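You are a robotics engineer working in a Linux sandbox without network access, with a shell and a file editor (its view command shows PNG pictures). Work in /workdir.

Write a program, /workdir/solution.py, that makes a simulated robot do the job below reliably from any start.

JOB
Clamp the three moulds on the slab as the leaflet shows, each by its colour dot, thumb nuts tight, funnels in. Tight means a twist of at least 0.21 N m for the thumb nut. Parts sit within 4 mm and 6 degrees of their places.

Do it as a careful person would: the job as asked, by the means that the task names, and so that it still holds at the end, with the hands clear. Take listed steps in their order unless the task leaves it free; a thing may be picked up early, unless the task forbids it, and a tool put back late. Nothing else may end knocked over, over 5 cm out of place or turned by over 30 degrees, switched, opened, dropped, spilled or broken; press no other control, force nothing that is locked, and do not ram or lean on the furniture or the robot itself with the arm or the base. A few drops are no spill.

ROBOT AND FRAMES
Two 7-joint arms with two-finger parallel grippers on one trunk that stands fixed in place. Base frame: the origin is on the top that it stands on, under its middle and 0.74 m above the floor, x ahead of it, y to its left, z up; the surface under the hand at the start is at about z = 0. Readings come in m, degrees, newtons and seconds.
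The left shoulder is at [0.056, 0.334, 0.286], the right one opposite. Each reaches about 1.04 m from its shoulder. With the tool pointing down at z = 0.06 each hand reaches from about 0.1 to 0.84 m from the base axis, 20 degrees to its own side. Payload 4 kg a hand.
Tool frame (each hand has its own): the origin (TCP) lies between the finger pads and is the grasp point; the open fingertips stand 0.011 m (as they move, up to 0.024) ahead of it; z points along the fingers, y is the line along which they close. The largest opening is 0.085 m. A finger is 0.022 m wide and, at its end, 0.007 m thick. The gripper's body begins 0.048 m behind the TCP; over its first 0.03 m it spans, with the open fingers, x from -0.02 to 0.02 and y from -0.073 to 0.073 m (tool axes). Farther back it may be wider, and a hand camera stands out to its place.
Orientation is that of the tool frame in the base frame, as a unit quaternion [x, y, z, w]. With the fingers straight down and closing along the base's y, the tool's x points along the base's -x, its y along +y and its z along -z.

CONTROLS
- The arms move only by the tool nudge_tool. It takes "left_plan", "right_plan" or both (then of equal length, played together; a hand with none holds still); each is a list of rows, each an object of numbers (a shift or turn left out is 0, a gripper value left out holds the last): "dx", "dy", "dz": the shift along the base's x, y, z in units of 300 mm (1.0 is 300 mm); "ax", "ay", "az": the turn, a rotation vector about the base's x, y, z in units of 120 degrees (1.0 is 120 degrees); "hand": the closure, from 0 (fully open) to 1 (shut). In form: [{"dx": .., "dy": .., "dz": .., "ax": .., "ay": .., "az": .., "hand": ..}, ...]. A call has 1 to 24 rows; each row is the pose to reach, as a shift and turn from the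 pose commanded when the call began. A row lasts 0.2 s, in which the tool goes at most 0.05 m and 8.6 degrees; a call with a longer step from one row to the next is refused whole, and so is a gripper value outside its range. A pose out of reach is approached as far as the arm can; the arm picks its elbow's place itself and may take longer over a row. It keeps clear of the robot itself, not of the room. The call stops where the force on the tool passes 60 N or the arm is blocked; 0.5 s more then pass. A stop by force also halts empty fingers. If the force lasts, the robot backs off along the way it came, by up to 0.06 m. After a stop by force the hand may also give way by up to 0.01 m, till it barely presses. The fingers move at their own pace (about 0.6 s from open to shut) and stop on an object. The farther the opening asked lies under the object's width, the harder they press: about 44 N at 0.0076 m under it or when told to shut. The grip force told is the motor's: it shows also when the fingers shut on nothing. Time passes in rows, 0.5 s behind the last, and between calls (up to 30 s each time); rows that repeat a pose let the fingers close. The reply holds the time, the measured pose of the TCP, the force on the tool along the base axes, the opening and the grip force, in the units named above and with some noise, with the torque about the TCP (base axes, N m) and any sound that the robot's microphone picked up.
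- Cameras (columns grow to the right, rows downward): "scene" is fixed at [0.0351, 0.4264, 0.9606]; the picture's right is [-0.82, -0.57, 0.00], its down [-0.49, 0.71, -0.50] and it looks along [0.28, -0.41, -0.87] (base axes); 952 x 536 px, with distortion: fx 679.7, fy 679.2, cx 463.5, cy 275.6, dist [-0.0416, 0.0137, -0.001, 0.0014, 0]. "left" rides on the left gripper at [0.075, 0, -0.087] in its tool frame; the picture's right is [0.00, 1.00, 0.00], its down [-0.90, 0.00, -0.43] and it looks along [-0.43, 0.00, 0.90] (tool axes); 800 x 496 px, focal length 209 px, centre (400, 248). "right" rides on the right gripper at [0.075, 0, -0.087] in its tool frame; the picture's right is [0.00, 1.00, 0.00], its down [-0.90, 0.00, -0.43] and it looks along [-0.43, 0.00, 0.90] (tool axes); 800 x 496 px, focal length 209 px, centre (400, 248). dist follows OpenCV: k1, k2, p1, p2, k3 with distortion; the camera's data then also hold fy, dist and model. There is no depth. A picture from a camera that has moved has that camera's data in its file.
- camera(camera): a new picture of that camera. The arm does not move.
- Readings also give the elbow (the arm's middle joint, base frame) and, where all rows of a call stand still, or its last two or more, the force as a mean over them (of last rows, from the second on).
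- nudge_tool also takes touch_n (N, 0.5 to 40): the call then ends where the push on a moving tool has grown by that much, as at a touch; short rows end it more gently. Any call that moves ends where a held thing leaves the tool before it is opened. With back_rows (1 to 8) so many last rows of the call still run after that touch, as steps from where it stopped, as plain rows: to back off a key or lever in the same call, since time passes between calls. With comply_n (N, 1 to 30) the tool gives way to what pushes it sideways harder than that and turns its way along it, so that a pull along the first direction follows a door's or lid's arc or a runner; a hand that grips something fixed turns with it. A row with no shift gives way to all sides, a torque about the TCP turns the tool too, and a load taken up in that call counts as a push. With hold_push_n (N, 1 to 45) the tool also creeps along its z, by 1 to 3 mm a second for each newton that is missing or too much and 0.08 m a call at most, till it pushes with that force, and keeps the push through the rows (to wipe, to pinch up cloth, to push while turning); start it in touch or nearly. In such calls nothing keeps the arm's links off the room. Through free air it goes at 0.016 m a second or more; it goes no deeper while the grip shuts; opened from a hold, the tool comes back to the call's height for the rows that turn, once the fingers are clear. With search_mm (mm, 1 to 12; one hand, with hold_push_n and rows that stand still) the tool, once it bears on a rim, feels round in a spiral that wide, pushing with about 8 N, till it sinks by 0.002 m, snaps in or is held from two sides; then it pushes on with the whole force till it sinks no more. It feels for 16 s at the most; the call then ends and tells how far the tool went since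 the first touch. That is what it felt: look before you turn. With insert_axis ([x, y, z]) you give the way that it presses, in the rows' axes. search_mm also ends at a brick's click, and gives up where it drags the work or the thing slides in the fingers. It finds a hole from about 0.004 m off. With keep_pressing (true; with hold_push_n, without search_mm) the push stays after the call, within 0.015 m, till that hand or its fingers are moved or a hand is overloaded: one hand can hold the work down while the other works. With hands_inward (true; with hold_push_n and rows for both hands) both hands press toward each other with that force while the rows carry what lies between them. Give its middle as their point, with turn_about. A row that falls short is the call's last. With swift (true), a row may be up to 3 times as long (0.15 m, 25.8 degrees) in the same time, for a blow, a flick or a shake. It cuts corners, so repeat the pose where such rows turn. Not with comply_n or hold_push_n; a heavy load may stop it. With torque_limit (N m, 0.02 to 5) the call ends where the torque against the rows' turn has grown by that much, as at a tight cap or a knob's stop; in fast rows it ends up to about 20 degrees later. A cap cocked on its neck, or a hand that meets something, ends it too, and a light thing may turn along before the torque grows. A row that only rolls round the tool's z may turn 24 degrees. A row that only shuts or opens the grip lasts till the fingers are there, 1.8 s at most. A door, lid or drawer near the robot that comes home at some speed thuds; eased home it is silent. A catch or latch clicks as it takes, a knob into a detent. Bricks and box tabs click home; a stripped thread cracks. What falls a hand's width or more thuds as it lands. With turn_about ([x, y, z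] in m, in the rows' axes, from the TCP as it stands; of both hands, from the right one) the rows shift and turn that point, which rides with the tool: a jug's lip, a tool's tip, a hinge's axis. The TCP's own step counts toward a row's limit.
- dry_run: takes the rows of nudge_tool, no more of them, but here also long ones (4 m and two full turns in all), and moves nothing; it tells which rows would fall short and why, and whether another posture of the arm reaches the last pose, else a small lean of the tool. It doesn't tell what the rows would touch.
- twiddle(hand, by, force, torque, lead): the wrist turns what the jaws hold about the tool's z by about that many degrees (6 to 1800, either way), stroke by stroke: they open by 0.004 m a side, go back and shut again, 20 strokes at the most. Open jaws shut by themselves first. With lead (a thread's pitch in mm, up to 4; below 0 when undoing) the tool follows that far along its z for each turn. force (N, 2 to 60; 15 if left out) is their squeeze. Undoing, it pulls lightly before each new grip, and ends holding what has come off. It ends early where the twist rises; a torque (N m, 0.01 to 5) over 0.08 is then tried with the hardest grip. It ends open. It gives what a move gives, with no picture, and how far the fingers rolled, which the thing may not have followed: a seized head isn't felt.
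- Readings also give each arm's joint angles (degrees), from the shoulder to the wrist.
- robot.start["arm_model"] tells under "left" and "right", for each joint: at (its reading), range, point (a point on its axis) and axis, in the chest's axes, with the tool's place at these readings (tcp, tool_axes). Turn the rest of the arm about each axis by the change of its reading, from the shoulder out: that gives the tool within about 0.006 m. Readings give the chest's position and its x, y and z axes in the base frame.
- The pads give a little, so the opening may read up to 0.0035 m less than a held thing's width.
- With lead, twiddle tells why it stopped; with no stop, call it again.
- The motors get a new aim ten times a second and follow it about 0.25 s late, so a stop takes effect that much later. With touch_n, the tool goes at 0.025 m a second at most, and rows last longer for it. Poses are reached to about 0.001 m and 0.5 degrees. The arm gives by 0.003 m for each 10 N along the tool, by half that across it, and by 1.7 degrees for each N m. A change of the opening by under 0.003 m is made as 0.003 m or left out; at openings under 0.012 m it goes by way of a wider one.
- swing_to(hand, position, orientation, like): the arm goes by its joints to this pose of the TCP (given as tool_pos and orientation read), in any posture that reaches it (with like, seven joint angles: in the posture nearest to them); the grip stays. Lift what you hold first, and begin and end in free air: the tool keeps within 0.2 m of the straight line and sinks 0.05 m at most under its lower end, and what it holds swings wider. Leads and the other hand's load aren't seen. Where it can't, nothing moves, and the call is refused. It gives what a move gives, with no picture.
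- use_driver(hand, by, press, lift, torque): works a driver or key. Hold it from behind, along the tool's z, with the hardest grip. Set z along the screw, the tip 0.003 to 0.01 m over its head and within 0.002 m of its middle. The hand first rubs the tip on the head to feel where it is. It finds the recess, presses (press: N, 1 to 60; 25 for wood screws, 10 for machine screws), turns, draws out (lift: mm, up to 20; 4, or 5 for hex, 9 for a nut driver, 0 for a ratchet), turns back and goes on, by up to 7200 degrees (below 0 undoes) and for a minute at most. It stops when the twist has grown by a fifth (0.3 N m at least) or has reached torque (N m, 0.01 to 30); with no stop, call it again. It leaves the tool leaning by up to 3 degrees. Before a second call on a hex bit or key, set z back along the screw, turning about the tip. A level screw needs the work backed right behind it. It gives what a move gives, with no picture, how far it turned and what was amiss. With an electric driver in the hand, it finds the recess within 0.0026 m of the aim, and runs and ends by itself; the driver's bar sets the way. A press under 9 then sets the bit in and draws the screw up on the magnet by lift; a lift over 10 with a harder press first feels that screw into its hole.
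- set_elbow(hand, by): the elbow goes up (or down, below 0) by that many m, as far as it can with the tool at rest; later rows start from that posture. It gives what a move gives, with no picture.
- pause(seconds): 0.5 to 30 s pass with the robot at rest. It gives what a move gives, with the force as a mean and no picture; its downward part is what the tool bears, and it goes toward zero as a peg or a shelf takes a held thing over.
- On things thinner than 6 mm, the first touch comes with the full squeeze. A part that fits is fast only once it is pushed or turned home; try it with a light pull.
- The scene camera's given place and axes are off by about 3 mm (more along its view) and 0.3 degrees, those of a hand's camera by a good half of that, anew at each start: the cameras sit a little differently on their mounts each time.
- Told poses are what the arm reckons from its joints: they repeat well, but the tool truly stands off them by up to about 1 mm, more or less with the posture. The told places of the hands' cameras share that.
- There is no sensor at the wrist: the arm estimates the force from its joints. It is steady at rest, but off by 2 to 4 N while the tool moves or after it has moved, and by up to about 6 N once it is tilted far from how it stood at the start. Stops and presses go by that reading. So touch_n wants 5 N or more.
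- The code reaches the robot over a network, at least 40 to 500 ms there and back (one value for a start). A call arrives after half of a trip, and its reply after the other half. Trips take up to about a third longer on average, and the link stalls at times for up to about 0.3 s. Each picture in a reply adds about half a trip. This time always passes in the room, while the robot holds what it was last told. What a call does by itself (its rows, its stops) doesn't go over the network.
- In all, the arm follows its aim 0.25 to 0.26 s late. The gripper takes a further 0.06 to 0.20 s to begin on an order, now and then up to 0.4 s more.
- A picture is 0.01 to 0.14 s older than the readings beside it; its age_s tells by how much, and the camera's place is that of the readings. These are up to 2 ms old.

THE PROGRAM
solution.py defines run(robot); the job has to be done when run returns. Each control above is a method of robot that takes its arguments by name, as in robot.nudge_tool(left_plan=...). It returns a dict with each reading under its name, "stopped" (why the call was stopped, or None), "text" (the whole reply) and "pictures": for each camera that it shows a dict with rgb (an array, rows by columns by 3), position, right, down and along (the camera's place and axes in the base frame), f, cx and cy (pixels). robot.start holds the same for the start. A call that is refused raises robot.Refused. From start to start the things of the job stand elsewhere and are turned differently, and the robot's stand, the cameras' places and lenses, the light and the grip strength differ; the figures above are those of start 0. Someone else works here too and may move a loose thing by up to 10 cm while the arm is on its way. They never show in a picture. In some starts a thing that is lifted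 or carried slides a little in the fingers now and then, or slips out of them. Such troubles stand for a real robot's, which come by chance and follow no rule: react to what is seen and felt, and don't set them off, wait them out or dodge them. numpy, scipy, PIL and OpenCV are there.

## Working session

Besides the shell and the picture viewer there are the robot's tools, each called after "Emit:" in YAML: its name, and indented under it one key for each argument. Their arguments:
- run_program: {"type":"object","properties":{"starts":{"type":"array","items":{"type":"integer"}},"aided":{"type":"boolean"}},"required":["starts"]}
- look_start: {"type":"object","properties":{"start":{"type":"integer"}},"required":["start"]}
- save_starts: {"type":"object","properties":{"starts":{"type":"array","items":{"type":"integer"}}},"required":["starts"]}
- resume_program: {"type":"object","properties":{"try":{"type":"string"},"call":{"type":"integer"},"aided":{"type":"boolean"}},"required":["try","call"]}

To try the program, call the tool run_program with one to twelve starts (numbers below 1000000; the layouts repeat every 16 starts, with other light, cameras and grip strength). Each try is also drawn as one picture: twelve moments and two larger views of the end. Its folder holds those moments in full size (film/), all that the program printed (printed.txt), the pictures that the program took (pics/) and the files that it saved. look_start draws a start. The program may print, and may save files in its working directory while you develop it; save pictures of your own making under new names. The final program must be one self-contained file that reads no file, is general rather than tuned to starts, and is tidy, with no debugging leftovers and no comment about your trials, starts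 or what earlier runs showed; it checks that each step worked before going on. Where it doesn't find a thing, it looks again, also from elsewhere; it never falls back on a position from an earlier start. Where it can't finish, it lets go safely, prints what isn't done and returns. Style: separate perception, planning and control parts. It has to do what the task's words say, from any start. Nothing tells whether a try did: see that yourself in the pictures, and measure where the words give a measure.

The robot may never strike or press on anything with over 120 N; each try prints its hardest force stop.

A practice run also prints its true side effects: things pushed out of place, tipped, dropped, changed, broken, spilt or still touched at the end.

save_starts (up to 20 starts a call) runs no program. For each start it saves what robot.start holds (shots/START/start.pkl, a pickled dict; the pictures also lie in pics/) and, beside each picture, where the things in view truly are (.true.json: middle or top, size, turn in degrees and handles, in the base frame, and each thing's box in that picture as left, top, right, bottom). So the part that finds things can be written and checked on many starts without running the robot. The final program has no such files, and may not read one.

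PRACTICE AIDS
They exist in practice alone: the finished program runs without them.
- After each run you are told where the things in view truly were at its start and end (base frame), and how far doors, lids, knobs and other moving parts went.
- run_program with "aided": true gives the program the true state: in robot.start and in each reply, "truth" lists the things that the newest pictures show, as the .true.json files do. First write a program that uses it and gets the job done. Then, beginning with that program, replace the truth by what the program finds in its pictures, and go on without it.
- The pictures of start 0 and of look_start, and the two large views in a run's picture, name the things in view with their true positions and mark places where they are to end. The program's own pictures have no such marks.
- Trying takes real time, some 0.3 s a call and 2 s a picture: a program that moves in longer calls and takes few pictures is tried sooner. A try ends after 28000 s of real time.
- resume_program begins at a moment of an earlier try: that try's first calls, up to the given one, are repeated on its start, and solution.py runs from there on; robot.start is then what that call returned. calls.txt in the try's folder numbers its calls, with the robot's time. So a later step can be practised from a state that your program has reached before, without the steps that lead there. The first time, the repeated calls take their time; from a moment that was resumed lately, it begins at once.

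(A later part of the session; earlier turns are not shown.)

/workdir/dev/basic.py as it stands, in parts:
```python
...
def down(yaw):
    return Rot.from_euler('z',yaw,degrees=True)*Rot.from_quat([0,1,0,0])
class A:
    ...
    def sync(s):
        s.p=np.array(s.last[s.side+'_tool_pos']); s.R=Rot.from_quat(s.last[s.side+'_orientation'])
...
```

View /tmp/a.png

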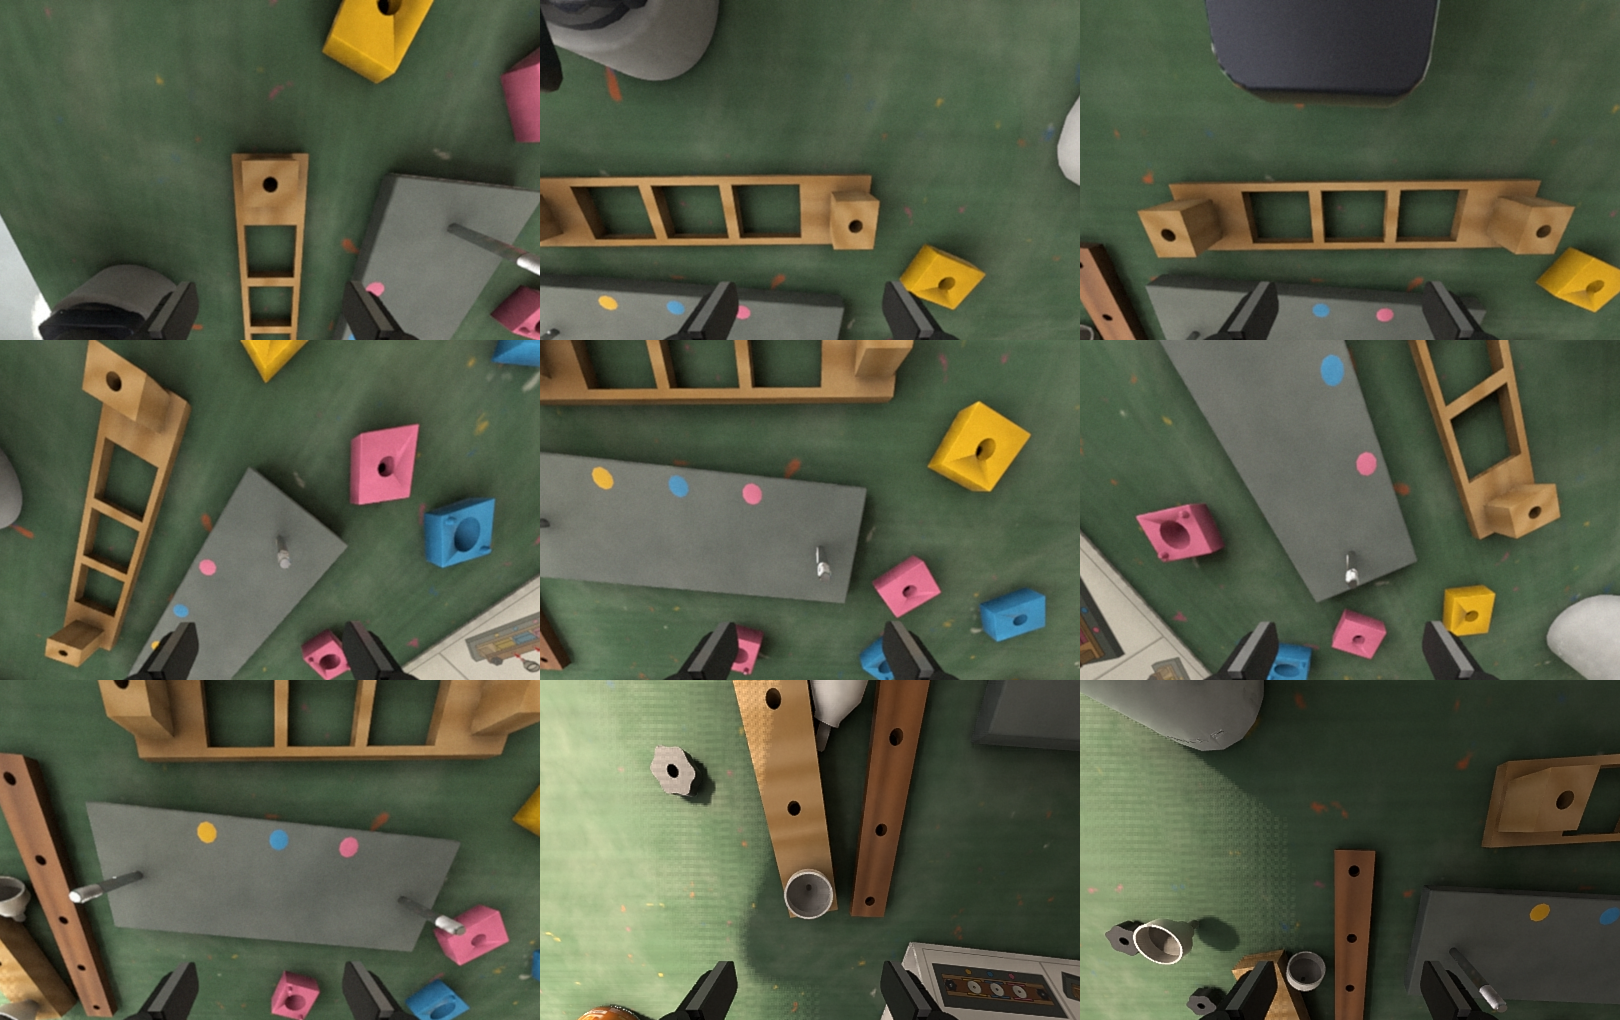

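View /tmp/b.png

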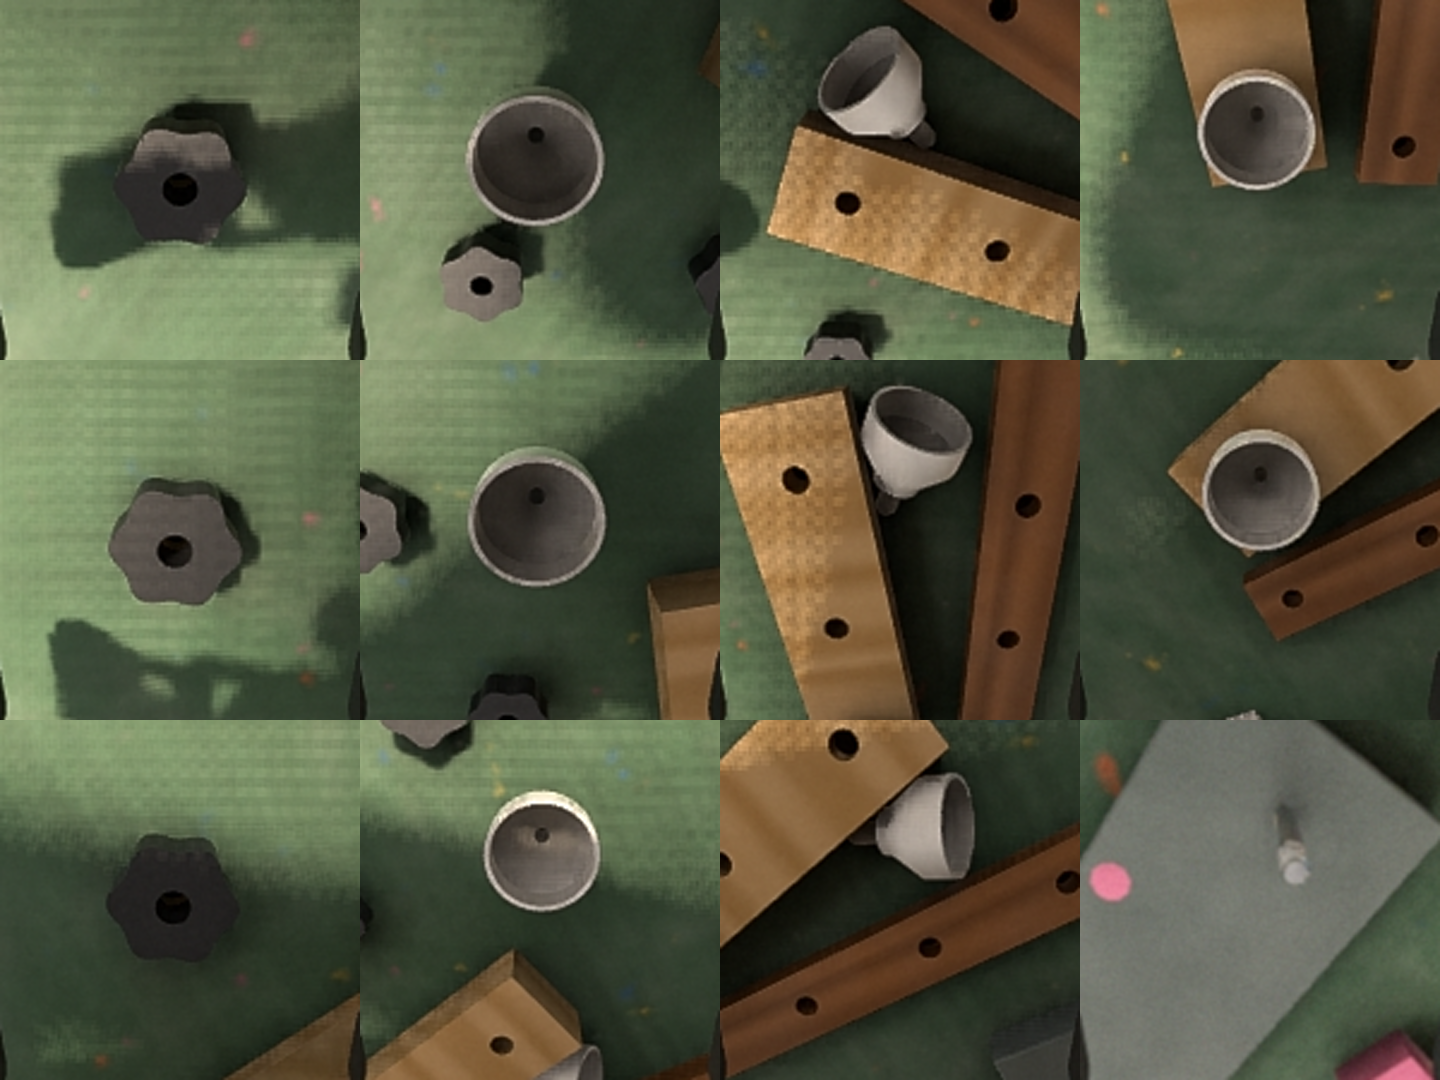

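```bash
cd /workdir; python3 -c "
import pickle,numpy as np,json
from scipy.spatial.transform import Rotation as Rot
S=pickle.load(open('runs/003_start9/shots9.pkl','rb'))
for s in S:
    R=Rot.from_quat(s['tool'][1]); M=R.as_matrix()
    print(s['name'],s['tool'][0],np.round((R*Rot.from_quat([0,1,0,0]).inv()).as_rotvec(degrees=True),1), np.round(M.T@(s['position']-s['tool'][0]),4), np.round(M.T@s['along'],4))
print(S[0]['position'],S[0]['right'])
for s in range(16):
    d=pickle.load(open(f'shots/{s}/start.pkl','rb')); P=d['pictures']
    print(s,[ (c,P[c]['rgb'].shape[:2],P[c]['f'],P[c].get('model'),P[c]['cx']) for c in P],np.round(P['scene']['position'],2),d['left_tool_pos'],d['right_tool_pos'],d['left_orientation'],d['left_joint angles'][6],d['right_joint angles'][6])
"
```

```text
pink mould block [0.4163, -0.0098, 0.0499] [  0.1   0.  -60.1] [ 0.0743  0.0005 -0.0877] [-4.295e-01 -7.000e-04  9.031e-01]
pink mould block [0.4319, 0.0155, 0.0491] [ 0.1  0.  -0.1] [ 0.0745  0.0001 -0.0879] [-4.307e-01 -8.000e-04  9.025e-01]
pink mould block [0.4166, 0.0416, 0.0499] [ 0.1  0.  59.8] [ 0.0745 -0.0006 -0.0878] [-0.4308 -0.0011  0.9025]
blue mould block [0.4251, 0.1717, 0.0501] [ -0.1   0.  -60.2] [ 0.0746  0.0007 -0.0875] [-4.293e-01 -3.000e-04  9.032e-01]
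blue mould block [0.4394, 0.1976, 0.05] [0.1 0.1 0.1] [ 0.0744 -0.0003 -0.0877] [-0.4318 -0.0011  0.9018]
blue mould block [0.4244, 0.2239, 0.0498] [-0.1 -0.1 59.7] [ 0.0747 -0.0008 -0.0878] [-0.4297  0.0014  0.903 ]
yellow mould block [0.4966, 0.364, 0.0602] [  0.1   0.1 -58. ] [ 0.0744  0.0006 -0.0874] [-0.4298 -0.001   0.9029]
yellow mould block [0.5113, 0.39, 0.0596] [0.3 0.2 2.2] [ 0.0744  0.0002 -0.0878] [-0.4323 -0.0016  0.9018]
yellow mould block [0.4967, 0.4162, 0.0599] [ 0.1  0.2 62. ] [ 0.0752 -0.0008 -0.0875] [-4.310e-01 -8.000e-04  9.024e-01]
pink mould cover [0.3237, 0.1701, 0.0598] [  0.2   0.1 -57.8] [ 0.0747  0.0003 -0.0876] [-0.4305  0.      0.9026]
pink mould cover [0.3385, 0.1963, 0.0595] [0.3 0.  2.3] [ 0.0747 -0.0003 -0.0878] [-0.4311 -0.001   0.9024]
pink mould cover [0.323, 0.2217, 0.06] [ 0.2  0.1 62.2] [ 0.0747 -0.0006 -0.0877] [-0.4307 -0.0022  0.9026]
frame [0.1331, 0.0774, 0.0851] [  0.3   0.3 -87.5] [ 0.0747  0.0006 -0.0877] [-4.305e-01  1.000e-04  9.026e-01]
frame [0.1637, 0.1075, 0.0846] [0.  0.2 2.3] [ 0.0745 -0.0002 -0.0876] [-4.317e-01 -4.000e-04  9.020e-01]
frame [0.1633, 0.0108, 0.0851] [0.  0.2 2.2] [ 0.0744 -0.0005 -0.0874] [-4.317e-01  4.000e-04  9.019e-01]
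slab [0.2826, 0.0712, 0.1253] [  0.1   0.4 -57.7] [ 0.0746  0.0002 -0.087 ] [-0.4322 -0.      0.9018]
slab [0.2972, 0.0972, 0.1252] [-0.2  0.1  2.4] [ 0.0745 -0.0004 -0.087 ] [-4.320e-01  8.000e-04  9.018e-01]
slab [0.2824, 0.1232, 0.1252] [-0.1  0.1 62.2] [ 0.0748 -0.0006 -0.0877] [-4.308e-01 -1.000e-04  9.024e-01]
slab [0.2922, -0.0189, 0.1244] [0.1 0.5 2.3] [ 0.0748  0.0003 -0.0875] [-0.4328 -0.0014  0.9016]
nut [0.3436, -0.4207, 0.0397] [  0.2   0.1 -60. ] [ 0.0755  0.0003 -0.0863] [-4.314e-01 -8.000e-04  9.022e-01]
nut [0.3584, -0.3946, 0.0395] [ 0.2  0.  -0.2] [ 0.0751  0.0007 -0.0864] [-0.4319 -0.0012  0.9019]
nut [0.3435, -0.369, 0.0401] [ 0.2 -0.1 60. ] [ 0.0741  0.0005 -0.0863] [-0.4312 -0.0011  0.9023]
funnel [0.2541, -0.4091, 0.0808] [ -0.1   0.  -60. ] [ 0.0755  0.0004 -0.0865] [-4.290e-01 -9.000e-04  9.033e-01]
funnel [0.269, -0.3827, 0.0802] [ 0.   0.3 -0.2] [ 0.0751  0.0007 -0.0865] [-4.312e-01  1.000e-04  9.022e-01]
funnel [0.2539, -0.3575, 0.1066] [-0.2  0.1 60. ] [ 0.0743  0.0004 -0.0864] [-4.325e-01 -6.000e-04  9.017e-01]
lying [0.3115, -0.3076, 0.1064] [  0.1   0.2 -60. ] [ 0.0759  0.     -0.0864] [-0.4309  0.002   0.9025]
lying [0.3262, -0.282, 0.1066] [-0.1  0.3  0.1] [ 0.0752  0.0006 -0.0862] [-4.332e-01  4.000e-04  9.012e-01]
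lying [0.3113, -0.2552, 0.1069] [ 0.1  0.2 59.9] [ 0.0745  0.0003 -0.0863] [-0.4315 -0.0019  0.9021]
holder [0.4442, -0.2947, 0.117] [-0.1  0.2 -0.1] [ 0.0748  0.0006 -0.0863] [-4.315e-01  1.000e-04  9.021e-01]
holder [0.4295, -0.2692, 0.1166] [ 0.   0.1 59.7] [ 0.0747  0.0003 -0.0867] [-4.315e-01 -8.000e-04  9.022e-01]
bar [0.2325, -0.2326, 0.098] [-0.3  0.3 -0.3] [ 0.075   0.0006 -0.0864] [-0.4297  0.0011  0.903 ]
bar [0.2173, -0.2069, 0.0977] [-0.2  0.2 59.9] [ 0.0742  0.0005 -0.0865] [-0.4316 -0.0011  0.9021]
[0.3796 0.0547 0.1377] [0.8679 0.4969 0.002 ]
0 [('scene', (536, 952), 679.7, 'radial', 463.5), ('right', (496, 800), 208.7, None, 400.0), ('left', (496, 800), 208.7, None, 400.0)] [0.04 0.43 0.96] [0.3939, 0.2375, 0.3117] [0.4418, -0.1273, 0.2567] [0.0, 1.0, 0.0, 0.0] 129.1 139.1
1 [('scene', (536, 952), 606.6, 'radial', 463.5), ('right', (496, 800), 208.7, None, 400.0), ('left', (496, 800), 208.7, None, 400.0)] [-0.04  1.02  0.84] [0.4369, 0.4969, 0.331] [0.3759, 0.0137, 0.2584] [0.001, 1.0, 0.001, 0.0] -143.1 132.8
2 [('scene', (536, 952), 699.2, 'radial', 463.5), ('right', (496, 800), 208.7, None, 400.0), ('left', (496, 800), 208.7, None, 400.0)] [-0.02 -0.    1.15] [0.4887, 0.2374, 0.3175] [0.4275, -0.1691, 0.3127] [0.0, 1.0, 0.0, 0.0] 139.7 143.1
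3 [('scene', (536, 952), 699.2, 'radial', 463.5), ('right', (496, 800), 208.7, None, 400.0), ('left', (496, 800), 208.7, None, 400.0)] [-0.21  0.52  1.5 ] [0.4465, 0.6058, 0.2478] [0.3761, 0.0023, 0.2796] [0.0, 1.0, 0.0, 0.0] -136.3 133.2
4 [('scene', (536, 952), 681.4, 'radial', 463.5), ('right', (496, 800), 208.7, None, 400.0), ('left', (496, 800), 208.7, None, 400.0)] [-0.06  0.01  1.22] [0.464, 0.5973, 0.2956] [0.3744, 0.0373, 0.3331] [0.0, 1.0, 0.0, 0.0] -135.1 131.3
5 [('scene', (536, 952), 643.9, 'radial', 463.5), ('right', (496, 800), 208.7, None, 400.0), ('left', (496, 800), 208.7, None, 400.0)] [-0.37 -0.62  1.12] [0.3936, 0.375, 0.3195] [0.3761, 0.0136, 0.286] [0.001, 1.0, 0.001, 0.001] -120.2 132.4
6 [('scene', (536, 952), 614.3, 'radial', 463.5), ('right', (496, 800), 208.7, None, 400.0), ('left', (496, 800), 208.7, None, 400.0)] [-0.02 -0.04  1.15] [0.4949, 0.4301, 0.279] [0.3755, -0.0142, 0.2672] [0.0, 1.0, -0.001, 0.001] -153.1 134.1
7 [('scene', (536, 952), 699.2, 'radial', 463.5), ('right', (496, 800), 208.7, None, 400.0), ('left', (496, 800), 208.7, None, 400.0)] [-0.19  0.83  1.2 ] [0.3911, 0.4642, 0.332] [0.3759, -0.017, 0.3455] [0.001, 1.0, 0.001, 0.0] -147.3 135.7
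8 [('scene', (536, 952), 699.2, 'radial', 463.5), ('right', (496, 800), 208.7, None, 400.0), ('left', (496, 800), 208.7, None, 400.0)] [-0.43  1.05  1.52] [0.4424, 0.5074, 0.3014] [0.3728, 0.0514, 0.2934] [0.0, 1.0, 0.0, 0.0] -143.8 130.1
9 [('scene', (536, 952), 699.2, 'radial', 463.5), ('right', (496, 800), 208.7, None, 400.0), ('left', (496, 800), 208.7, None, 400.0)] [-0.02  0.12  1.09] [0.4005, 0.226, 0.2815] [0.4318, -0.1588, 0.2998] [0.0, 1.0, 0.0, 0.001] 132.5 141.4
10 [('scene', (536, 952), 607.8, 'radial', 463.5), ('right', (496, 800), 208.7, None, 400.0), ('left', (496, 800), 208.7, None, 400.0)] [-0.1   0.1   1.07] [0.4381, 0.5381, 0.2728] [0.3758, 0.0159, 0.2953] [0.0, 1.0, 0.0, 0.0] -137.0 132.5
11 [('scene', (536, 952), 603.0, 'radial', 463.5), ('right', (496, 800), 208.7, None, 400.0), ('left', (496, 800), 208.7, None, 400.0)] [0.63 0.29 1.07] [0.4864, 0.2419, 0.2468] [0.4369, -0.1427, 0.3102] [0.001, 1.0, 0.0, 0.0] 148.0 142.4
12 [('scene', (536, 952), 699.2, 'radial', 463.5), ('right', (496, 800), 208.7, None, 400.0), ('left', (496, 800), 208.7, None, 400.0)] [-0.1  -0.06  1.11] [0.3763, 0.2643, 0.3176] [0.447, -0.1094, 0.3289] [0.0, 1.0, 0.0, 0.0] 132.1 142.7
13 [('scene', (536, 952), 699.2, 'radial', 463.5), ('right', (496, 800), 208.7, None, 400.0), ('left', (496, 800), 208.7, None, 400.0)] [1.41 0.39 0.99] [0.4745, 0.2647, 0.2483] [0.5012, -0.2112, 0.2902] [0.001, 1.0, 0.0, 0.0] 144.7 144.2
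14 [('scene', (536, 952), 687.9, 'radial', 463.5), ('right', (496, 800), 208.7, None, 400.0), ('left', (496, 800), 208.7, None, 400.0)] [ 0.01 -0.04  1.44] [0.4843, 0.506, 0.2934] [0.3758, 0.0031, 0.3026] [0.002, 1.0, 0.001, 0.0] -141.7 133.9
15 [('scene', (536, 952), 669.8, 'radial', 463.5), ('right', (496, 800), 208.7, None, 400.0), ('left', (496, 800), 208.7, None, 400.0)] [0.09 0.14 1.13] [0.4958, 0.2217, 0.2476] [0.4377, -0.1406, 0.3482] [0.001, 1.0, 0.0, 0.0] 152.3 144.3
```

Emit:
save_starts:
  starts: [16,17,25,27,32,43]

```text
shots/16: start.pkl, pics/000_scene.true.json, pics/000_right.true.json, pics/000_left.true.json
shots/17: start.pkl, pics/000_scene.true.json, pics/000_right.true.json, pics/000_left.true.json
shots/25: start.pkl, pics/000_scene.true.json, pics/000_right.true.json, pics/000_left.true.json
shots/27: start.pkl, pics/000_scene.true.json, pics/000_right.true.json, pics/000_left.true.json
shots/32: start.pkl, pics/000_scene.true.json, pics/000_right.true.json, pics/000_left.true.json
shots/43: start.pkl, pics/000_scene.true.json, pics/000_right.true.json, pics/000_left.true.json
```

```bash
cd /workdir; cat > dev/truth.py <<'EOF'
import json
def truth(s):
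    th={}
    for c in ['scene','left','right']:
        for t in json.load(open(f'/workdir/shots/{s}/pics/000_{c}.true.json'))['things']:
            th[(t['name'],tuple(t['centre']))]=t
    return th
EOF
python3 -c "
import sys; sys.path.insert(0,'dev')
from truth import *
import pickle,numpy as np
for a,b in ((0,16),(0,32),(1,17),(9,25),(11,27),(11,43)):
    A,B=truth(a),truth(b)
    print(a,b,'diff',[ (k,B[k]['tilt']) for k in B if k not in A],[k for k in A if k not in B])
    d=pickle.load(open(f'shots/{b}/start.pkl','rb')); P=d['pictures']; print(P['scene']['position'],d['left_tool_pos'],d['right_tool_pos'],P['left']['f'])
"; cat runs/003_start9/calls.txt | sed -n 25,40p
```

```text
0 16 diff [(('wood stain tin', (0.68, 0.45, 0.059)), 0)] [('funnel holder', (0.37, -0.37, 0.014))]
[-0.3228 -0.9803  1.4338] [0.4691, 0.2745, 0.2836] [0.4522, -0.0841, 0.3137] 208.7
0 32 diff [(('wood stain tin', (0.68, 0.45, 0.059)), 0)] [('funnel holder', (0.37, -0.37, 0.014))]
[-0.2551 -0.7975  1.0498] [0.4538, 0.2988, 0.2937] [0.4525, -0.0811, 0.2918] 208.7
1 17 diff [(('wood stain tin', (0.68, 0.75, 0.059)), 0)] [('leaflet', (0.656, 0.285, 0.133))]
[-0.0126  0.1519  1.1907] [0.453, 0.5746, 0.2437] [0.3746, 0.035, 0.3495] 208.7
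9 25 diff [] []
[-0.0918  0.1185  1.0577] [0.3923, 0.2408, 0.3201] [0.4273, -0.1697, 0.304] 208.7
11 27 diff [] [('funnel holder', (0.149, 0.059, 0.014))]
[0.4161 0.2618 1.0985] [0.377, 0.263, 0.353] [0.4417, -0.1289, 0.3054] 208.7
11 43 diff [] []
[0.237  0.2954 1.0701] [0.4898, 0.2351, 0.2475] [0.4488, -0.0969, 0.2488] 208.7
25 34.1 s camera
26 35.3 s nudge_tool
27 39.5 s nudge_tool
28 40.5 s nudge_tool
29 40.7 s camera
30 41.8 s nudge_tool
31 44.1 s nudge_tool
32 45.3 s nudge_tool
33 45.5 s camera
34 46.7 s nudge_tool
35 48.9 s nudge_tool
36 50.2 s nudge_tool
37 50.4 s camera
38 51.7 s nudge_tool
39 55.3 s nudge_tool
40 56.6 s nudge_tool
```

```bash
cd /workdir; cat dev/basic.py > solution.py; cat >> solution.py <<'EOF'
def brief(r,side):
    skip=('left_','right_','chest','clock')
    return [l for l in r['text'].split('\n') if not l.startswith(skip)], r.get(side+'_joint angles')
def run(robot):
    L=A(robot,'left'); Rr=A(robot,'right')
    shots=[]
    def snap(a,name,b=None):
        a.last=robot.pause(seconds=0.5)
        r=robot.camera(camera=a.side); p=dict(r['pictures'][a.side]); p['name']=name; p['side']=a.side; p['read']={k:v for k,v in a.last.items() if k!='pictures'}; shots.append(p)
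    def go(a,*k,**kw):
        r=a.go(*k,**kw); print(a.side,np.round(a.p,3),r[a.side+'_tool_pos'],brief(r,a.side)); 
        if np.linalg.norm(a.p-r[a.side+'_tool_pos'])>0.003: print('SHORT',r['text']); a.sync()
    go(Rr,[0.3,-0.35,0.25],down(0))
    r=robot.dry_run(left_plan=[dict(dx=1.5,dz=-0.7)]); print(r)
    r=robot.dry_run(left_plan=[dict(az=-0.5),dict(az=-1.0),dict(az=-1.5)]); print(r)
    r=robot.dry_run(left_plan=[dict(az=0.5),dict(az=1.0),dict(az=1.5)]); print(r)
    r=robot.dry_run(left_plan=[dict(dx=-1.0,dy=-0.7,dz=-0.8)]); print(r)
    go(L,[0.264,0.0,0.16],down(0))
    for y in (-45,0,45,90,135,180,225,270):
        go(L,[0.264,0.0,0.16],down(y)); snap(L,'roll')
    for y in (180,90,0,-60): go(L,[0.264,0.0,0.16],down(y))
    tilt=lambda y,t: down(y)*Rot.from_euler('y',-t,degrees=True)
    go(L,[0.28,0.11,0.16],tilt(-60,40)); go(L,[0.28,0.11,0.115],tilt(-60,40)); snap(L,'stud')
    go(L,[0.26,0.14,0.115],tilt(-60,40)); snap(L,'stud')
    go(L,[0.4,0.2,0.15],tilt(-45,40)); go(L,[0.4,0.2,0.06],tilt(-45,40)); snap(L,'block')
    go(L,[0.4,0.2,0.2],down(0)); go(L,[0.36,0.05,0.16],down(0))
    go(Rr,[0.36,-0.2,0.2],tilt(90,60)); snap(Rr,'hand open')
    go(L,hand=1,hold=4); snap(Rr,'hand shut'); snap(L,'shut')
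    go(L,R=down(90),hand=0.5,hold=4); snap(Rr,'hand half 90'); snap(L,'half')
    go(L,hand=0,hold=4); snap(Rr,'hand open 90')
    go(L,[0.36,0.25,0.25],down(0))
    go(Rr,[0.238,-0.383,0.2],tilt(180,40));go(Rr,[0.238,-0.383,0.08],tilt(180,40)); snap(Rr,'funnel')
    go(Rr,[0.21,-0.383,0.08],tilt(180,40)); snap(Rr,'funnel')
    go(Rr,[0.21,-0.45,0.08],tilt(180,40));go(Rr,[0.21,-0.45,0.06],tilt(180,40)); snap(Rr,'nut')
    pickle.dump(shots,open('shots9b.pkl','wb'))
EOF
```

```text
(no output)
```

Emit:
run_program:
  starts: [9]
  aided: true

```text
start 9: the program ran to its end; ended at 93 s after 75 calls; force stops 0; side effects: none; picture: runs/005_start9/film.png
truly, at the start (base frame, m): clamping slab middle [0.264, -0.016, 0.045], turned -93.0 degrees; pocket frame middle [0.136, 0.013, 0.023], turned 93.0 degrees; clamp bar middle [0.309, -0.233, 0.006], turned -2.0 degrees; pink mould block middle [0.402, 0.016, 0.015], turned 163.0 degrees; pink mould cover middle [0.311, 0.199, 0.011], turned -50.0 degrees; small funnel middle [0.238, -0.383, 0.022], turned 18.0 degrees; blue mould block middle [0.41, 0.198, 0.015], turned 142.0 degrees; blue mould cover middle [0.341, 0.327, 0.011], turned 118.0 degrees; small funnel middle [0.295, -0.281, 0.012], turned -79.0 degrees; yellow mould block middle [0.484, 0.393, 0.015], turned -143.0 degrees; yellow mould cover middle [0.188, 0.227, 0.011], turned -111.0 degrees; small funnel middle [0.413, -0.295, 0.033], turned -80.0 degrees; thumb nut middle [0.249, -0.442, 0.009], turned 122.0 degrees; thumb nut middle [0.329, -0.395, 0.009], turned 86.0 degrees; leaflet middle [0.601, 0.014, 0.133], turned -97.0 degrees; funnel holder middle [0.354, -0.306, 0.014], turned -80.0 degrees
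truly, at the end (base frame, m): clamping slab middle [0.264, -0.016, 0.045], turned -93.0 degrees; pocket frame middle [0.136, 0.013, 0.023], turned 93.0 degrees; clamp bar middle [0.309, -0.233, 0.006], turned -2.0 degrees; pink mould block middle [0.402, 0.016, 0.015], turned 163.0 degrees; pink mould cover middle [0.311, 0.199, 0.011], turned -50.0 degrees; small funnel middle [0.238, -0.383, 0.022], turned 18.0 degrees; blue mould block middle [0.41, 0.198, 0.015], turned 142.0 degrees; blue mould cover middle [0.341, 0.327, 0.011], turned 118.0 degrees; small funnel middle [0.295, -0.281, 0.012], turned -79.0 degrees; yellow mould block middle [0.484, 0.393, 0.015], turned -143.0 degrees; yellow mould cover middle [0.188, 0.227, 0.011], turned -111.0 degrees; small funnel middle [0.413, -0.295, 0.033], turned -80.0 degrees; thumb nut middle [0.249, -0.442, 0.009], turned 122.0 degrees; thumb nut middle [0.329, -0.395, 0.009], turned 86.0 degrees; funnel holder middle [0.354, -0.306, 0.014], turned -80.0 degrees; leaflet middle [0.601, 0.014, 0.133], turned -97.0 degrees
e shoulder); short by 0.024 m and 7.0 degrees)', "right joints allow a turn about the tool's z of: [360.0, 0.0]", 'stops so far: 1'], [-25.6, 122.2, -175.2, 127.4, 63.7, 117.4, 174.9])
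SHORT clock: 90.4
left_tool_pos: [0.3596, 0.251, 0.25]
left_orientation: [0.0, 1.0, -0.002, 0.002]
left_contact_force: [-0.6, -0.2, -0.3]
left_ft_torque: [0.17, -0.14, 0.02]
left_finger_gap: 0.0848
left_gripper_force: 0.1
left_joint angles: [-50.5, 26.2, -88.4, 112.0, 28.1, 69.4, 131.8]
left_elbow: [0.1661, 0.476, 0.666]
right_tool_pos: [0.3458, -0.216, 0.2051]
right_orientation: [0.622, -0.622, -0.345, -0.325]
right_contact_force: [1.5, 1.3, 0.0]
right_ft_torque: [0.03, -0.11, 0.24]
right_finger_gap: 0.0853
right_gripper_force: 0.0
right_joint angles: [-25.6, 122.2, -175.2, 127.4, 63.7, 117.4, 174.9]
right_elbow: [0.3742, -0.5007, 0.062]
right hand out of reach, approached as far as the arm can: row 1 (row 1: joint 3, 6, 7 at its end (1 is at the shoulder); short by 0.024 m and 7.0 degrees)
right joints allow a turn about the tool's z of: [360.0, 0.0]
chest position: [-0.0, -0.0001, 0.2858]
chest axes: [[1.0, 0.0, 0.0], [0.0, 1.0, 0.0], [0.0, 0.0, 1.0]]
stops so far: 1
right [ 0.21 -0.45  0.06] [0.345, -0.2159, 0.205] (['right hand out of reach, approached as far as the arm can: row 1 (row 1: joint 3, 6, 7 at its end (1 is at the shoulder); short by 0.025 m and 7.0 degrees)', "right joints allow a turn about the tool's z of: [360.0, 0.0]", 'stops so far: 1'], [-25.7, 122.2, -175.2, 127.6, 63.6, 117.3, 174.8])
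SHORT clock: 91.3
left_tool_pos: [0.3596, 0.251, 0.25]
left_orientation: [0.0, 1.0, -0.002, 0.002]
left_contact_force: [-0.6, -0.4, -0.2]
left_ft_torque: [0.18, -0.12, 0.02]
left_finger_gap: 0.0848
left_gripper_force: 0.1
left_joint angles: [-50.5, 26.2, -88.4, 112.0, 28.1, 69.4, 131.8]
left_elbow: [0.1661, 0.476, 0.666]
right_tool_pos: [0.345, -0.2159, 0.205]
right_orientation: [0.622, -0.622, -0.346, -0.326]
right_contact_force: [1.9, 1.5, 0.2]
right_ft_torque: [0.1, -0.09, 0.23]
right_finger_gap: 0.0853
right_gripper_force: 0.2
right_joint angles: [-25.7, 122.2, -175.2, 127.6, 63.6, 117.3, 174.8]
right_elbow: [0.373, -0.5011, 0.0618]
right hand out of reach, approached as far as the arm can: row 1 (row 1: joint 3, 6, 7 at its end (1 is at the shoulder); short by 0.025 m and 7.0 degrees)
right joints allow a turn about the tool's z of: [360.0, 0.0]
chest position: [-0.0, -0.0001, 0.2858]
chest axes: [[1.0, 0.0, 0.0], [0.0, 1.0, 0.0], [0.0, 0.0, 1.0]]
stops so far: 1
```

```bash
cd /workdir; cut -c1-900 runs/*_start9/printed.txt | tail -n 75 | grep -v '^left_\|^right_\|^chest' | head -90
```

```text
right hand out of reach, approached as far as the arm can: row 1 (row 1: joint 3, 6, 7 at its end (1 is at the shoulder); short by 0.019 m and 7.0 degrees)
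right joints allow a turn about the tool's z of: [360.0, 0.0]
stops so far: 1
right [ 0.21  -0.383  0.08 ] [0.348, -0.2148, 0.2042] (['right hand out of reach, approached as far as the arm can: row 1 (row 1: joint 3, 6, 7 at its end (1 is at the shoulder); short by 0.02 m and 7.0 degrees)', "right joints allow a turn about the tool's z of: [360.0, 0.0]", 'stops so far: 1'], [-25.5, 122.7, -175.4, 127.6, 64.4, 117.3, 175.2])
SHORT clock: 88.1
right hand out of reach, approached as far as the arm can: row 1 (row 1: joint 3, 6, 7 at its end (1 is at the shoulder); short by 0.02 m and 7.0 degrees)
right joints allow a turn about the tool's z of: [360.0, 0.0]
stops so far: 1
right [ 0.21 -0.45  0.08] [0.3458, -0.216, 0.2051] (['right hand out of reach, approached as far as the arm can: row 1 (row 1: joint 3, 6, 7 at its end (1 is at the shoulder); short by 0.024 m and 7.0 degrees)', "right joints allow a turn about the tool's z of: [360.0, 0.0]", 'stops so far: 1'], [-25.6, 122.2, -175.2, 127.4, 63.7, 117.4, 174.9])
SHORT clock: 90.4
right hand out of reach, approached as far as the arm can: row 1 (row 1: joint 3, 6, 7 at its end (1 is at the shoulder); short by 0.024 m and 7.0 degrees)
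right joints allow a turn about the tool's z of: [360.0, 0.0]
stops so far: 1
right [ 0.21 -0.45  0.06] [0.345, -0.2159, 0.205] (['right hand out of reach, approached as far as the arm can: row 1 (row 1: joint 3, 6, 7 at its end (1 is at the shoulder); short by 0.025 m and 7.0 degrees)', "right joints allow a turn about the tool's z of: [360.0, 0.0]", 'stops so far: 1'], [-25.7, 122.2, -175.2, 127.6, 63.6, 117.3, 174.8])
SHORT clock: 91.3
right hand out of reach, approached as far as the arm can: row 1 (row 1: joint 3, 6, 7 at its end (1 is at the shoulder); short by 0.025 m and 7.0 degrees)
right joints allow a turn about the tool's z of: [360.0, 0.0]
stops so far: 1
```

```bash
cd /workdir; grep -v '^left_\|^right_\|^chest\|^SHORT\|^stops\|^right joints\|^right hand out' runs/005_start9/printed.txt | cut -c1-420 | head -40
```

```text
right [ 0.3  -0.35  0.25] [0.2993, -0.35, 0.2496] (["right joints allow a turn about the tool's z of: [360.0, -90.0]"], [-85.8, 30.1, -109.8, 121.6, 29.6, 71.7, 143.2])
{'stopped': None, 'text': 'left hand would fall short: row 1 (row 1: joint 4 at its end (1 is at the shoulder); short by 0.08 m and 0.0 degrees; no clear posture reaches the last pose from here; it does with the tool turned by [0.0, -30.0, 0.0] degrees about the base axes)', 'left hand would fall short': 'row 1 (row 1: joint 4 at its end (1 is at the shoulder); short by 0.08 m and 0.0 degrees; no clear posture reache
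{'stopped': None, 'text': 'left hand would fall short: row 2, 3 (row 2: joint 6, 7 at its end (1 is at the shoulder); short by 0.001 m and 33.0 degrees; another posture of the arm reaches the last pose)', 'left hand would fall short': 'row 2, 3 (row 2: joint 6, 7 at its end (1 is at the shoulder); short by 0.001 m and 33.0 degrees; another posture of the arm reaches the last pose)', 'truth': [{'name': 'clamping slab'
{'stopped': None, 'text': 'every row is in reach', 'every row is in reach': '', 'truth': [{'name': 'clamping slab', 'centre': [0.264, -0.016, 0.045], 'size': [0.31, 0.11, 0.09], 'yaw': -93.0, 'tilt': 0, 'foot_top_z': [0.0, 0.09]}, {'name': 'pocket frame', 'centre': [0.136, 0.013, 0.023], 'size': [0.276, 0.054, 0.046], 'yaw': 93.0, 'tilt': 0, 'foot_top_z': [0.0, 0.046]}, {'name': 'clamp bar', 'centre': [0.309, -0.233,
{'stopped': None, 'text': "left hand would fall short: row 1 (row 1: the arm would meet the robot's body; short by 0.005 m and 0.0 degrees; no clear posture reaches the last pose from here; it does with the tool turned by [-15.0, 0.0, 0.0] degrees about the base axes)", 'left hand would fall short': "row 1 (row 1: the arm would meet the robot's body; short by 0.005 m and 0.0 degrees; no clear posture reaches the last
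left [0.264 0.    0.16 ] [0.2643, 0.0004, 0.1606] (["left joints allow a turn about the tool's z of: [130.0, -350.0]"], [17.7, 34.4, -59.8, 108.9, 35.5, 57.5, 86.7])
left [0.264 0.    0.16 ] [0.2644, 0.0002, 0.1602] (["left joints allow a turn about the tool's z of: [80.0, -360.0]"], [13.4, 41.5, -71.0, 108.7, 44.3, 63.7, 123.1])
left [0.264 0.    0.16 ] [0.2644, 0.0001, 0.1605] (["left joints allow a turn about the tool's z of: [130.0, -350.0]"], [17.9, 34.3, -59.3, 108.9, 35.1, 57.3, 87.1])
left [0.264 0.    0.16 ] [0.2645, 0.0, 0.1606] (["left joints allow a turn about the tool's z of: [170.0, -300.0]"], [24.7, 29.2, -46.9, 108.9, 26.2, 53.4, 51.2])
left [0.264 0.    0.16 ] [0.2635, -0.0006, 0.1596] (["left joints allow a turn about the tool's z of: [210.0, -260.0]"], [33.0, 25.6, -34.3, 109.3, 18.3, 50.7, 13.5])
left [0.264 0.    0.16 ] [0.264, -0.0005, 0.1603] (["left joints allow a turn about the tool's z of: [260.0, -210.0]"], [41.3, 23.2, -22.5, 109.6, 11.4, 49.3, -24.7])
left [0.264 0.    0.16 ] [0.2638, 0.0002, 0.1598] (["left joints allow a turn about the tool's z of: [300.0, -170.0]"], [49.6, 21.8, -11.1, 110.2, 5.3, 48.3, -63.6])
left [0.264 0.    0.16 ] [0.2636, -0.0, 0.1599] (["left joints allow a turn about the tool's z of: [350.0, -120.0]"], [58.1, 21.2, -0.1, 110.5, 0.1, 48.2, -103.3])
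left [0.264 0.    0.16 ] [0.2639, -0.0003, 0.1599] (["left joints allow a turn about the tool's z of: [360.0, -80.0]"], [66.1, 21.4, 10.8, 110.4, -5.5, 48.8, -142.6])
left [0.264 0.    0.16 ] [0.2638, 0.0001, 0.1599] (["left joints allow a turn about the tool's z of: [300.0, -170.0]"], [48.6, 22.0, -12.7, 110.0, 6.4, 48.6, -64.5])
left [0.264 0.    0.16 ] [0.2638, -0.0001, 0.1601] (["left joints allow a turn about the tool's z of: [210.0, -260.0]"], [32.4, 25.6, -35.1, 109.3, 18.8, 50.9, 13.2])
left [0.264 0.    0.16 ] [0.2643, -0.0001, 0.1602] (["left joints allow a turn about the tool's z of: [120.0, -350.0]"], [17.9, 34.2, -59.2, 108.9, 34.9, 57.0, 87.4])
left [0.264 0.    0.16 ] [0.264, -0.0004, 0.1601] (["left joints allow a turn about the tool's z of: [60.0, -360.0]"], [12.5, 44.2, -74.6, 108.4, 46.9, 66.4, 135.4])
left [0.28 0.11 0.16] [0.2759, 0.0802, 0.161] (['left hand out of reach, approached as far as the arm can: row 4 (row 4: joint 4 at its end (1 is at the shoulder); short by 0.008 m and 3.0 degrees)', "left joints allow a turn about the tool's z of: [70.0, -360.0]"], [-26.1, 27.3, -86.4, 144.8, 86.6, 23.5, 107.7])
left hand out of reach, approached as far as the arm can: row 4 (row 4: joint 4 at its end (1 is at the shoulder); short by 0.008 m and 3.0 degrees)
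left joints allow a turn about the tool's z of: [70.0, -360.0]
left [0.28  0.11  0.115] [0.2771, 0.0803, 0.1604] (['left hand out of reach, approached as far as the arm can: row 1 (row 1: joint 4 at its end (1 is at the shoulder); short by 0.027 m and 5.0 degrees)', "left joints allow a turn about the tool's z of: [70.0, -360.0]"], [-26.0, 27.6, -86.1, 144.7, 86.8, 23.6, 107.8])
left hand out of reach, approached as far as the arm can: row 1 (row 1: joint 4 at its end (1 is at the shoulder); short by 0.027 m and 5.0 degrees)
left joints allow a turn about the tool's z of: [70.0, -360.0]
left [0.26  0.14  0.115] [0.2771, 0.0803, 0.1604] (['left hand out of reach, approached as far as the arm can: row 1 (row 1: joint 4 at its end (1 is at the shoulder); short by 0.038 m and 6.0 degrees)', "left joints allow a turn about the tool's z of: [70.0, -360.0]"], [-26.0, 27.5, -86.1, 144.7, 86.8, 23.6, 107.8])
left hand out of reach, approached as far as the arm can: row 1 (row 1: joint 4 at its end (1 is at the shoulder); short by 0.038 m and 6.0 degrees)
left joints allow a turn about the tool's z of: [70.0, -360.0]
left [0.4  0.2  0.15] [0.2862, 0.088, 0.1605] (['left hand out of reach, approached as far as the arm can: row 1 (row 1: joint 4 at its end (1 is at the shoulder); short by 0.032 m and 4.0 degrees)', "left joints allow a turn about the tool's z of: [70.0, -360.0]"], [-29.1, 28.2, -86.2, 145.0, 88.7, 22.8, 108.4])
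left hand out of reach, approached as far as the arm can: row 1 (row 1: joint 4 at its end (1 is at the shoulder); short by 0.032 m and 4.0 degrees)
left joints allow a turn about the tool's z of: [70.0, -360.0]
left [0.4  0.2  0.06] [0.2902, 0.0893, 0.159] (['left hand out of reach, approached as far as the arm can: row 1 (row 1: joint 4 at its end (1 is at the shoulder); short by 0.033 m and 3.0 degrees)', "left joints allow a turn about the tool's z of: [70.0, -360.0]"], [-28.8, 29.3, -85.9, 145.0, 90.0, 23.9, 107.3])
left hand out of reach, approached as far as the arm can: row 1 (row 1: joint 4 at its end (1 is at the shoulder); short by 0.033 m and 3.0 degrees)
left joints allow a turn about the tool's z of: [70.0, -360.0]
left [0.4 0.2 0.2] [0.3995, 0.2007, 0.1998] (["left joints allow a turn about the tool's z of: [90.0, -340.0]"], [-30.0, 36.7, -77.7, 109.3, 39.3, 67.2, 117.8])
left [0.36 0.05 0.16] [0.3599, 0.0514, 0.16] (["left joints allow a turn about the tool's z of: [100.0, -360.0]"], [1.2, 40.9, -66.1, 105.1, 42.1, 62.9, 97.2])
STOP stopped in row 14 (right hand): the arm was blocked; the commanded pose is now the measured one
right [ 0.358 -0.208  0.204] [0.3582, -0.2079, 0.204] (['right hand out of reach, approached as far as the arm can: row 14 (row 14: joint 2, 3, 6, 7 at its end (1 is at the shoulder); short by 0.005 m and 3.0 degrees)', "right joints allow a turn about the tool's z of: [360.0, 0.0]", 'the right upper arm leant on something, up to 16 N', 'stops so far: 1', 'stopped in row 14 (right hand): the arm was blocked; the comm
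left [0.36 0.05 0.16] [0.3599, 0.0503, 0.1602] (["left joints allow a turn about the tool's z of: [100.0, -360.0]", 'the right upper arm leant on something, up to 8 N', 'stops so far: 1'], [1.4, 40.9, -66.0, 105.0, 42.1, 62.9, 97.1])
left [0.36 0.05 0.16] [0.3598, 0.0511, 0.1602] (["left joints allow a turn about the tool's z of: [190.0, -290.0]", 'the right upper arm leant on something, up to 9 N', 'stops so far: 1'], [14.3, 29.8, -41.1, 105.3, 24.2, 54.0, 23.9])
left [0.36 0.05 0.16] [0.3598, 0.0511, 0.1602] (["left joints allow a turn about the tool's z of: [190.0, -290.0]", 'the right upper arm leant on something, up to 8 N', 'stops so far: 1'], [14.3, 29.8, -41.1, 105.3, 24.2, 54.0, 23.9])
```

```bash
cd /workdir; python3 -c "
import cv2,numpy as np,pickle,glob
S=pickle.load(open('runs/005_start9/shots9b.pkl','rb'))
print([(i,s['name']) for i,s in enumerate(S)])
g=lambda n:[s for s in S if s['name']==n][0]
ims=[cv2.resize(cv2.rotate(g(n)['rgb'][0:290,250:550,::-1],cv2.ROTATE_180),None,fx=1.5,fy=1.5,interpolation=cv2.INTER_CUBIC) for n in ('hand open','hand shut','hand half 90','hand open 90')]
a=np.hstack(ims); a=(255*(a/255.)**0.6).astype(np.uint8)
ims=[cv2.resize(s['rgb'][:,:,::-1],(600,372)) for s in (g('stud'),g('shut'),g('half'))]
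cv2.imwrite('/tmp/a.png',np.vstack([a,np.hstack(ims)]))
"
```

```text
[(0, 'roll'), (1, 'roll'), (2, 'roll'), (3, 'roll'), (4, 'roll'), (5, 'roll'), (6, 'roll'), (7, 'roll'), (8, 'stud'), (9, 'stud'), (10, 'block'), (11, 'hand open'), (12, 'hand shut'), (13, 'shut'), (14, 'hand half 90'), (15, 'half'), (16, 'hand open 90'), (17, 'funnel'), (18, 'funnel'), (19, 'nut')]
```

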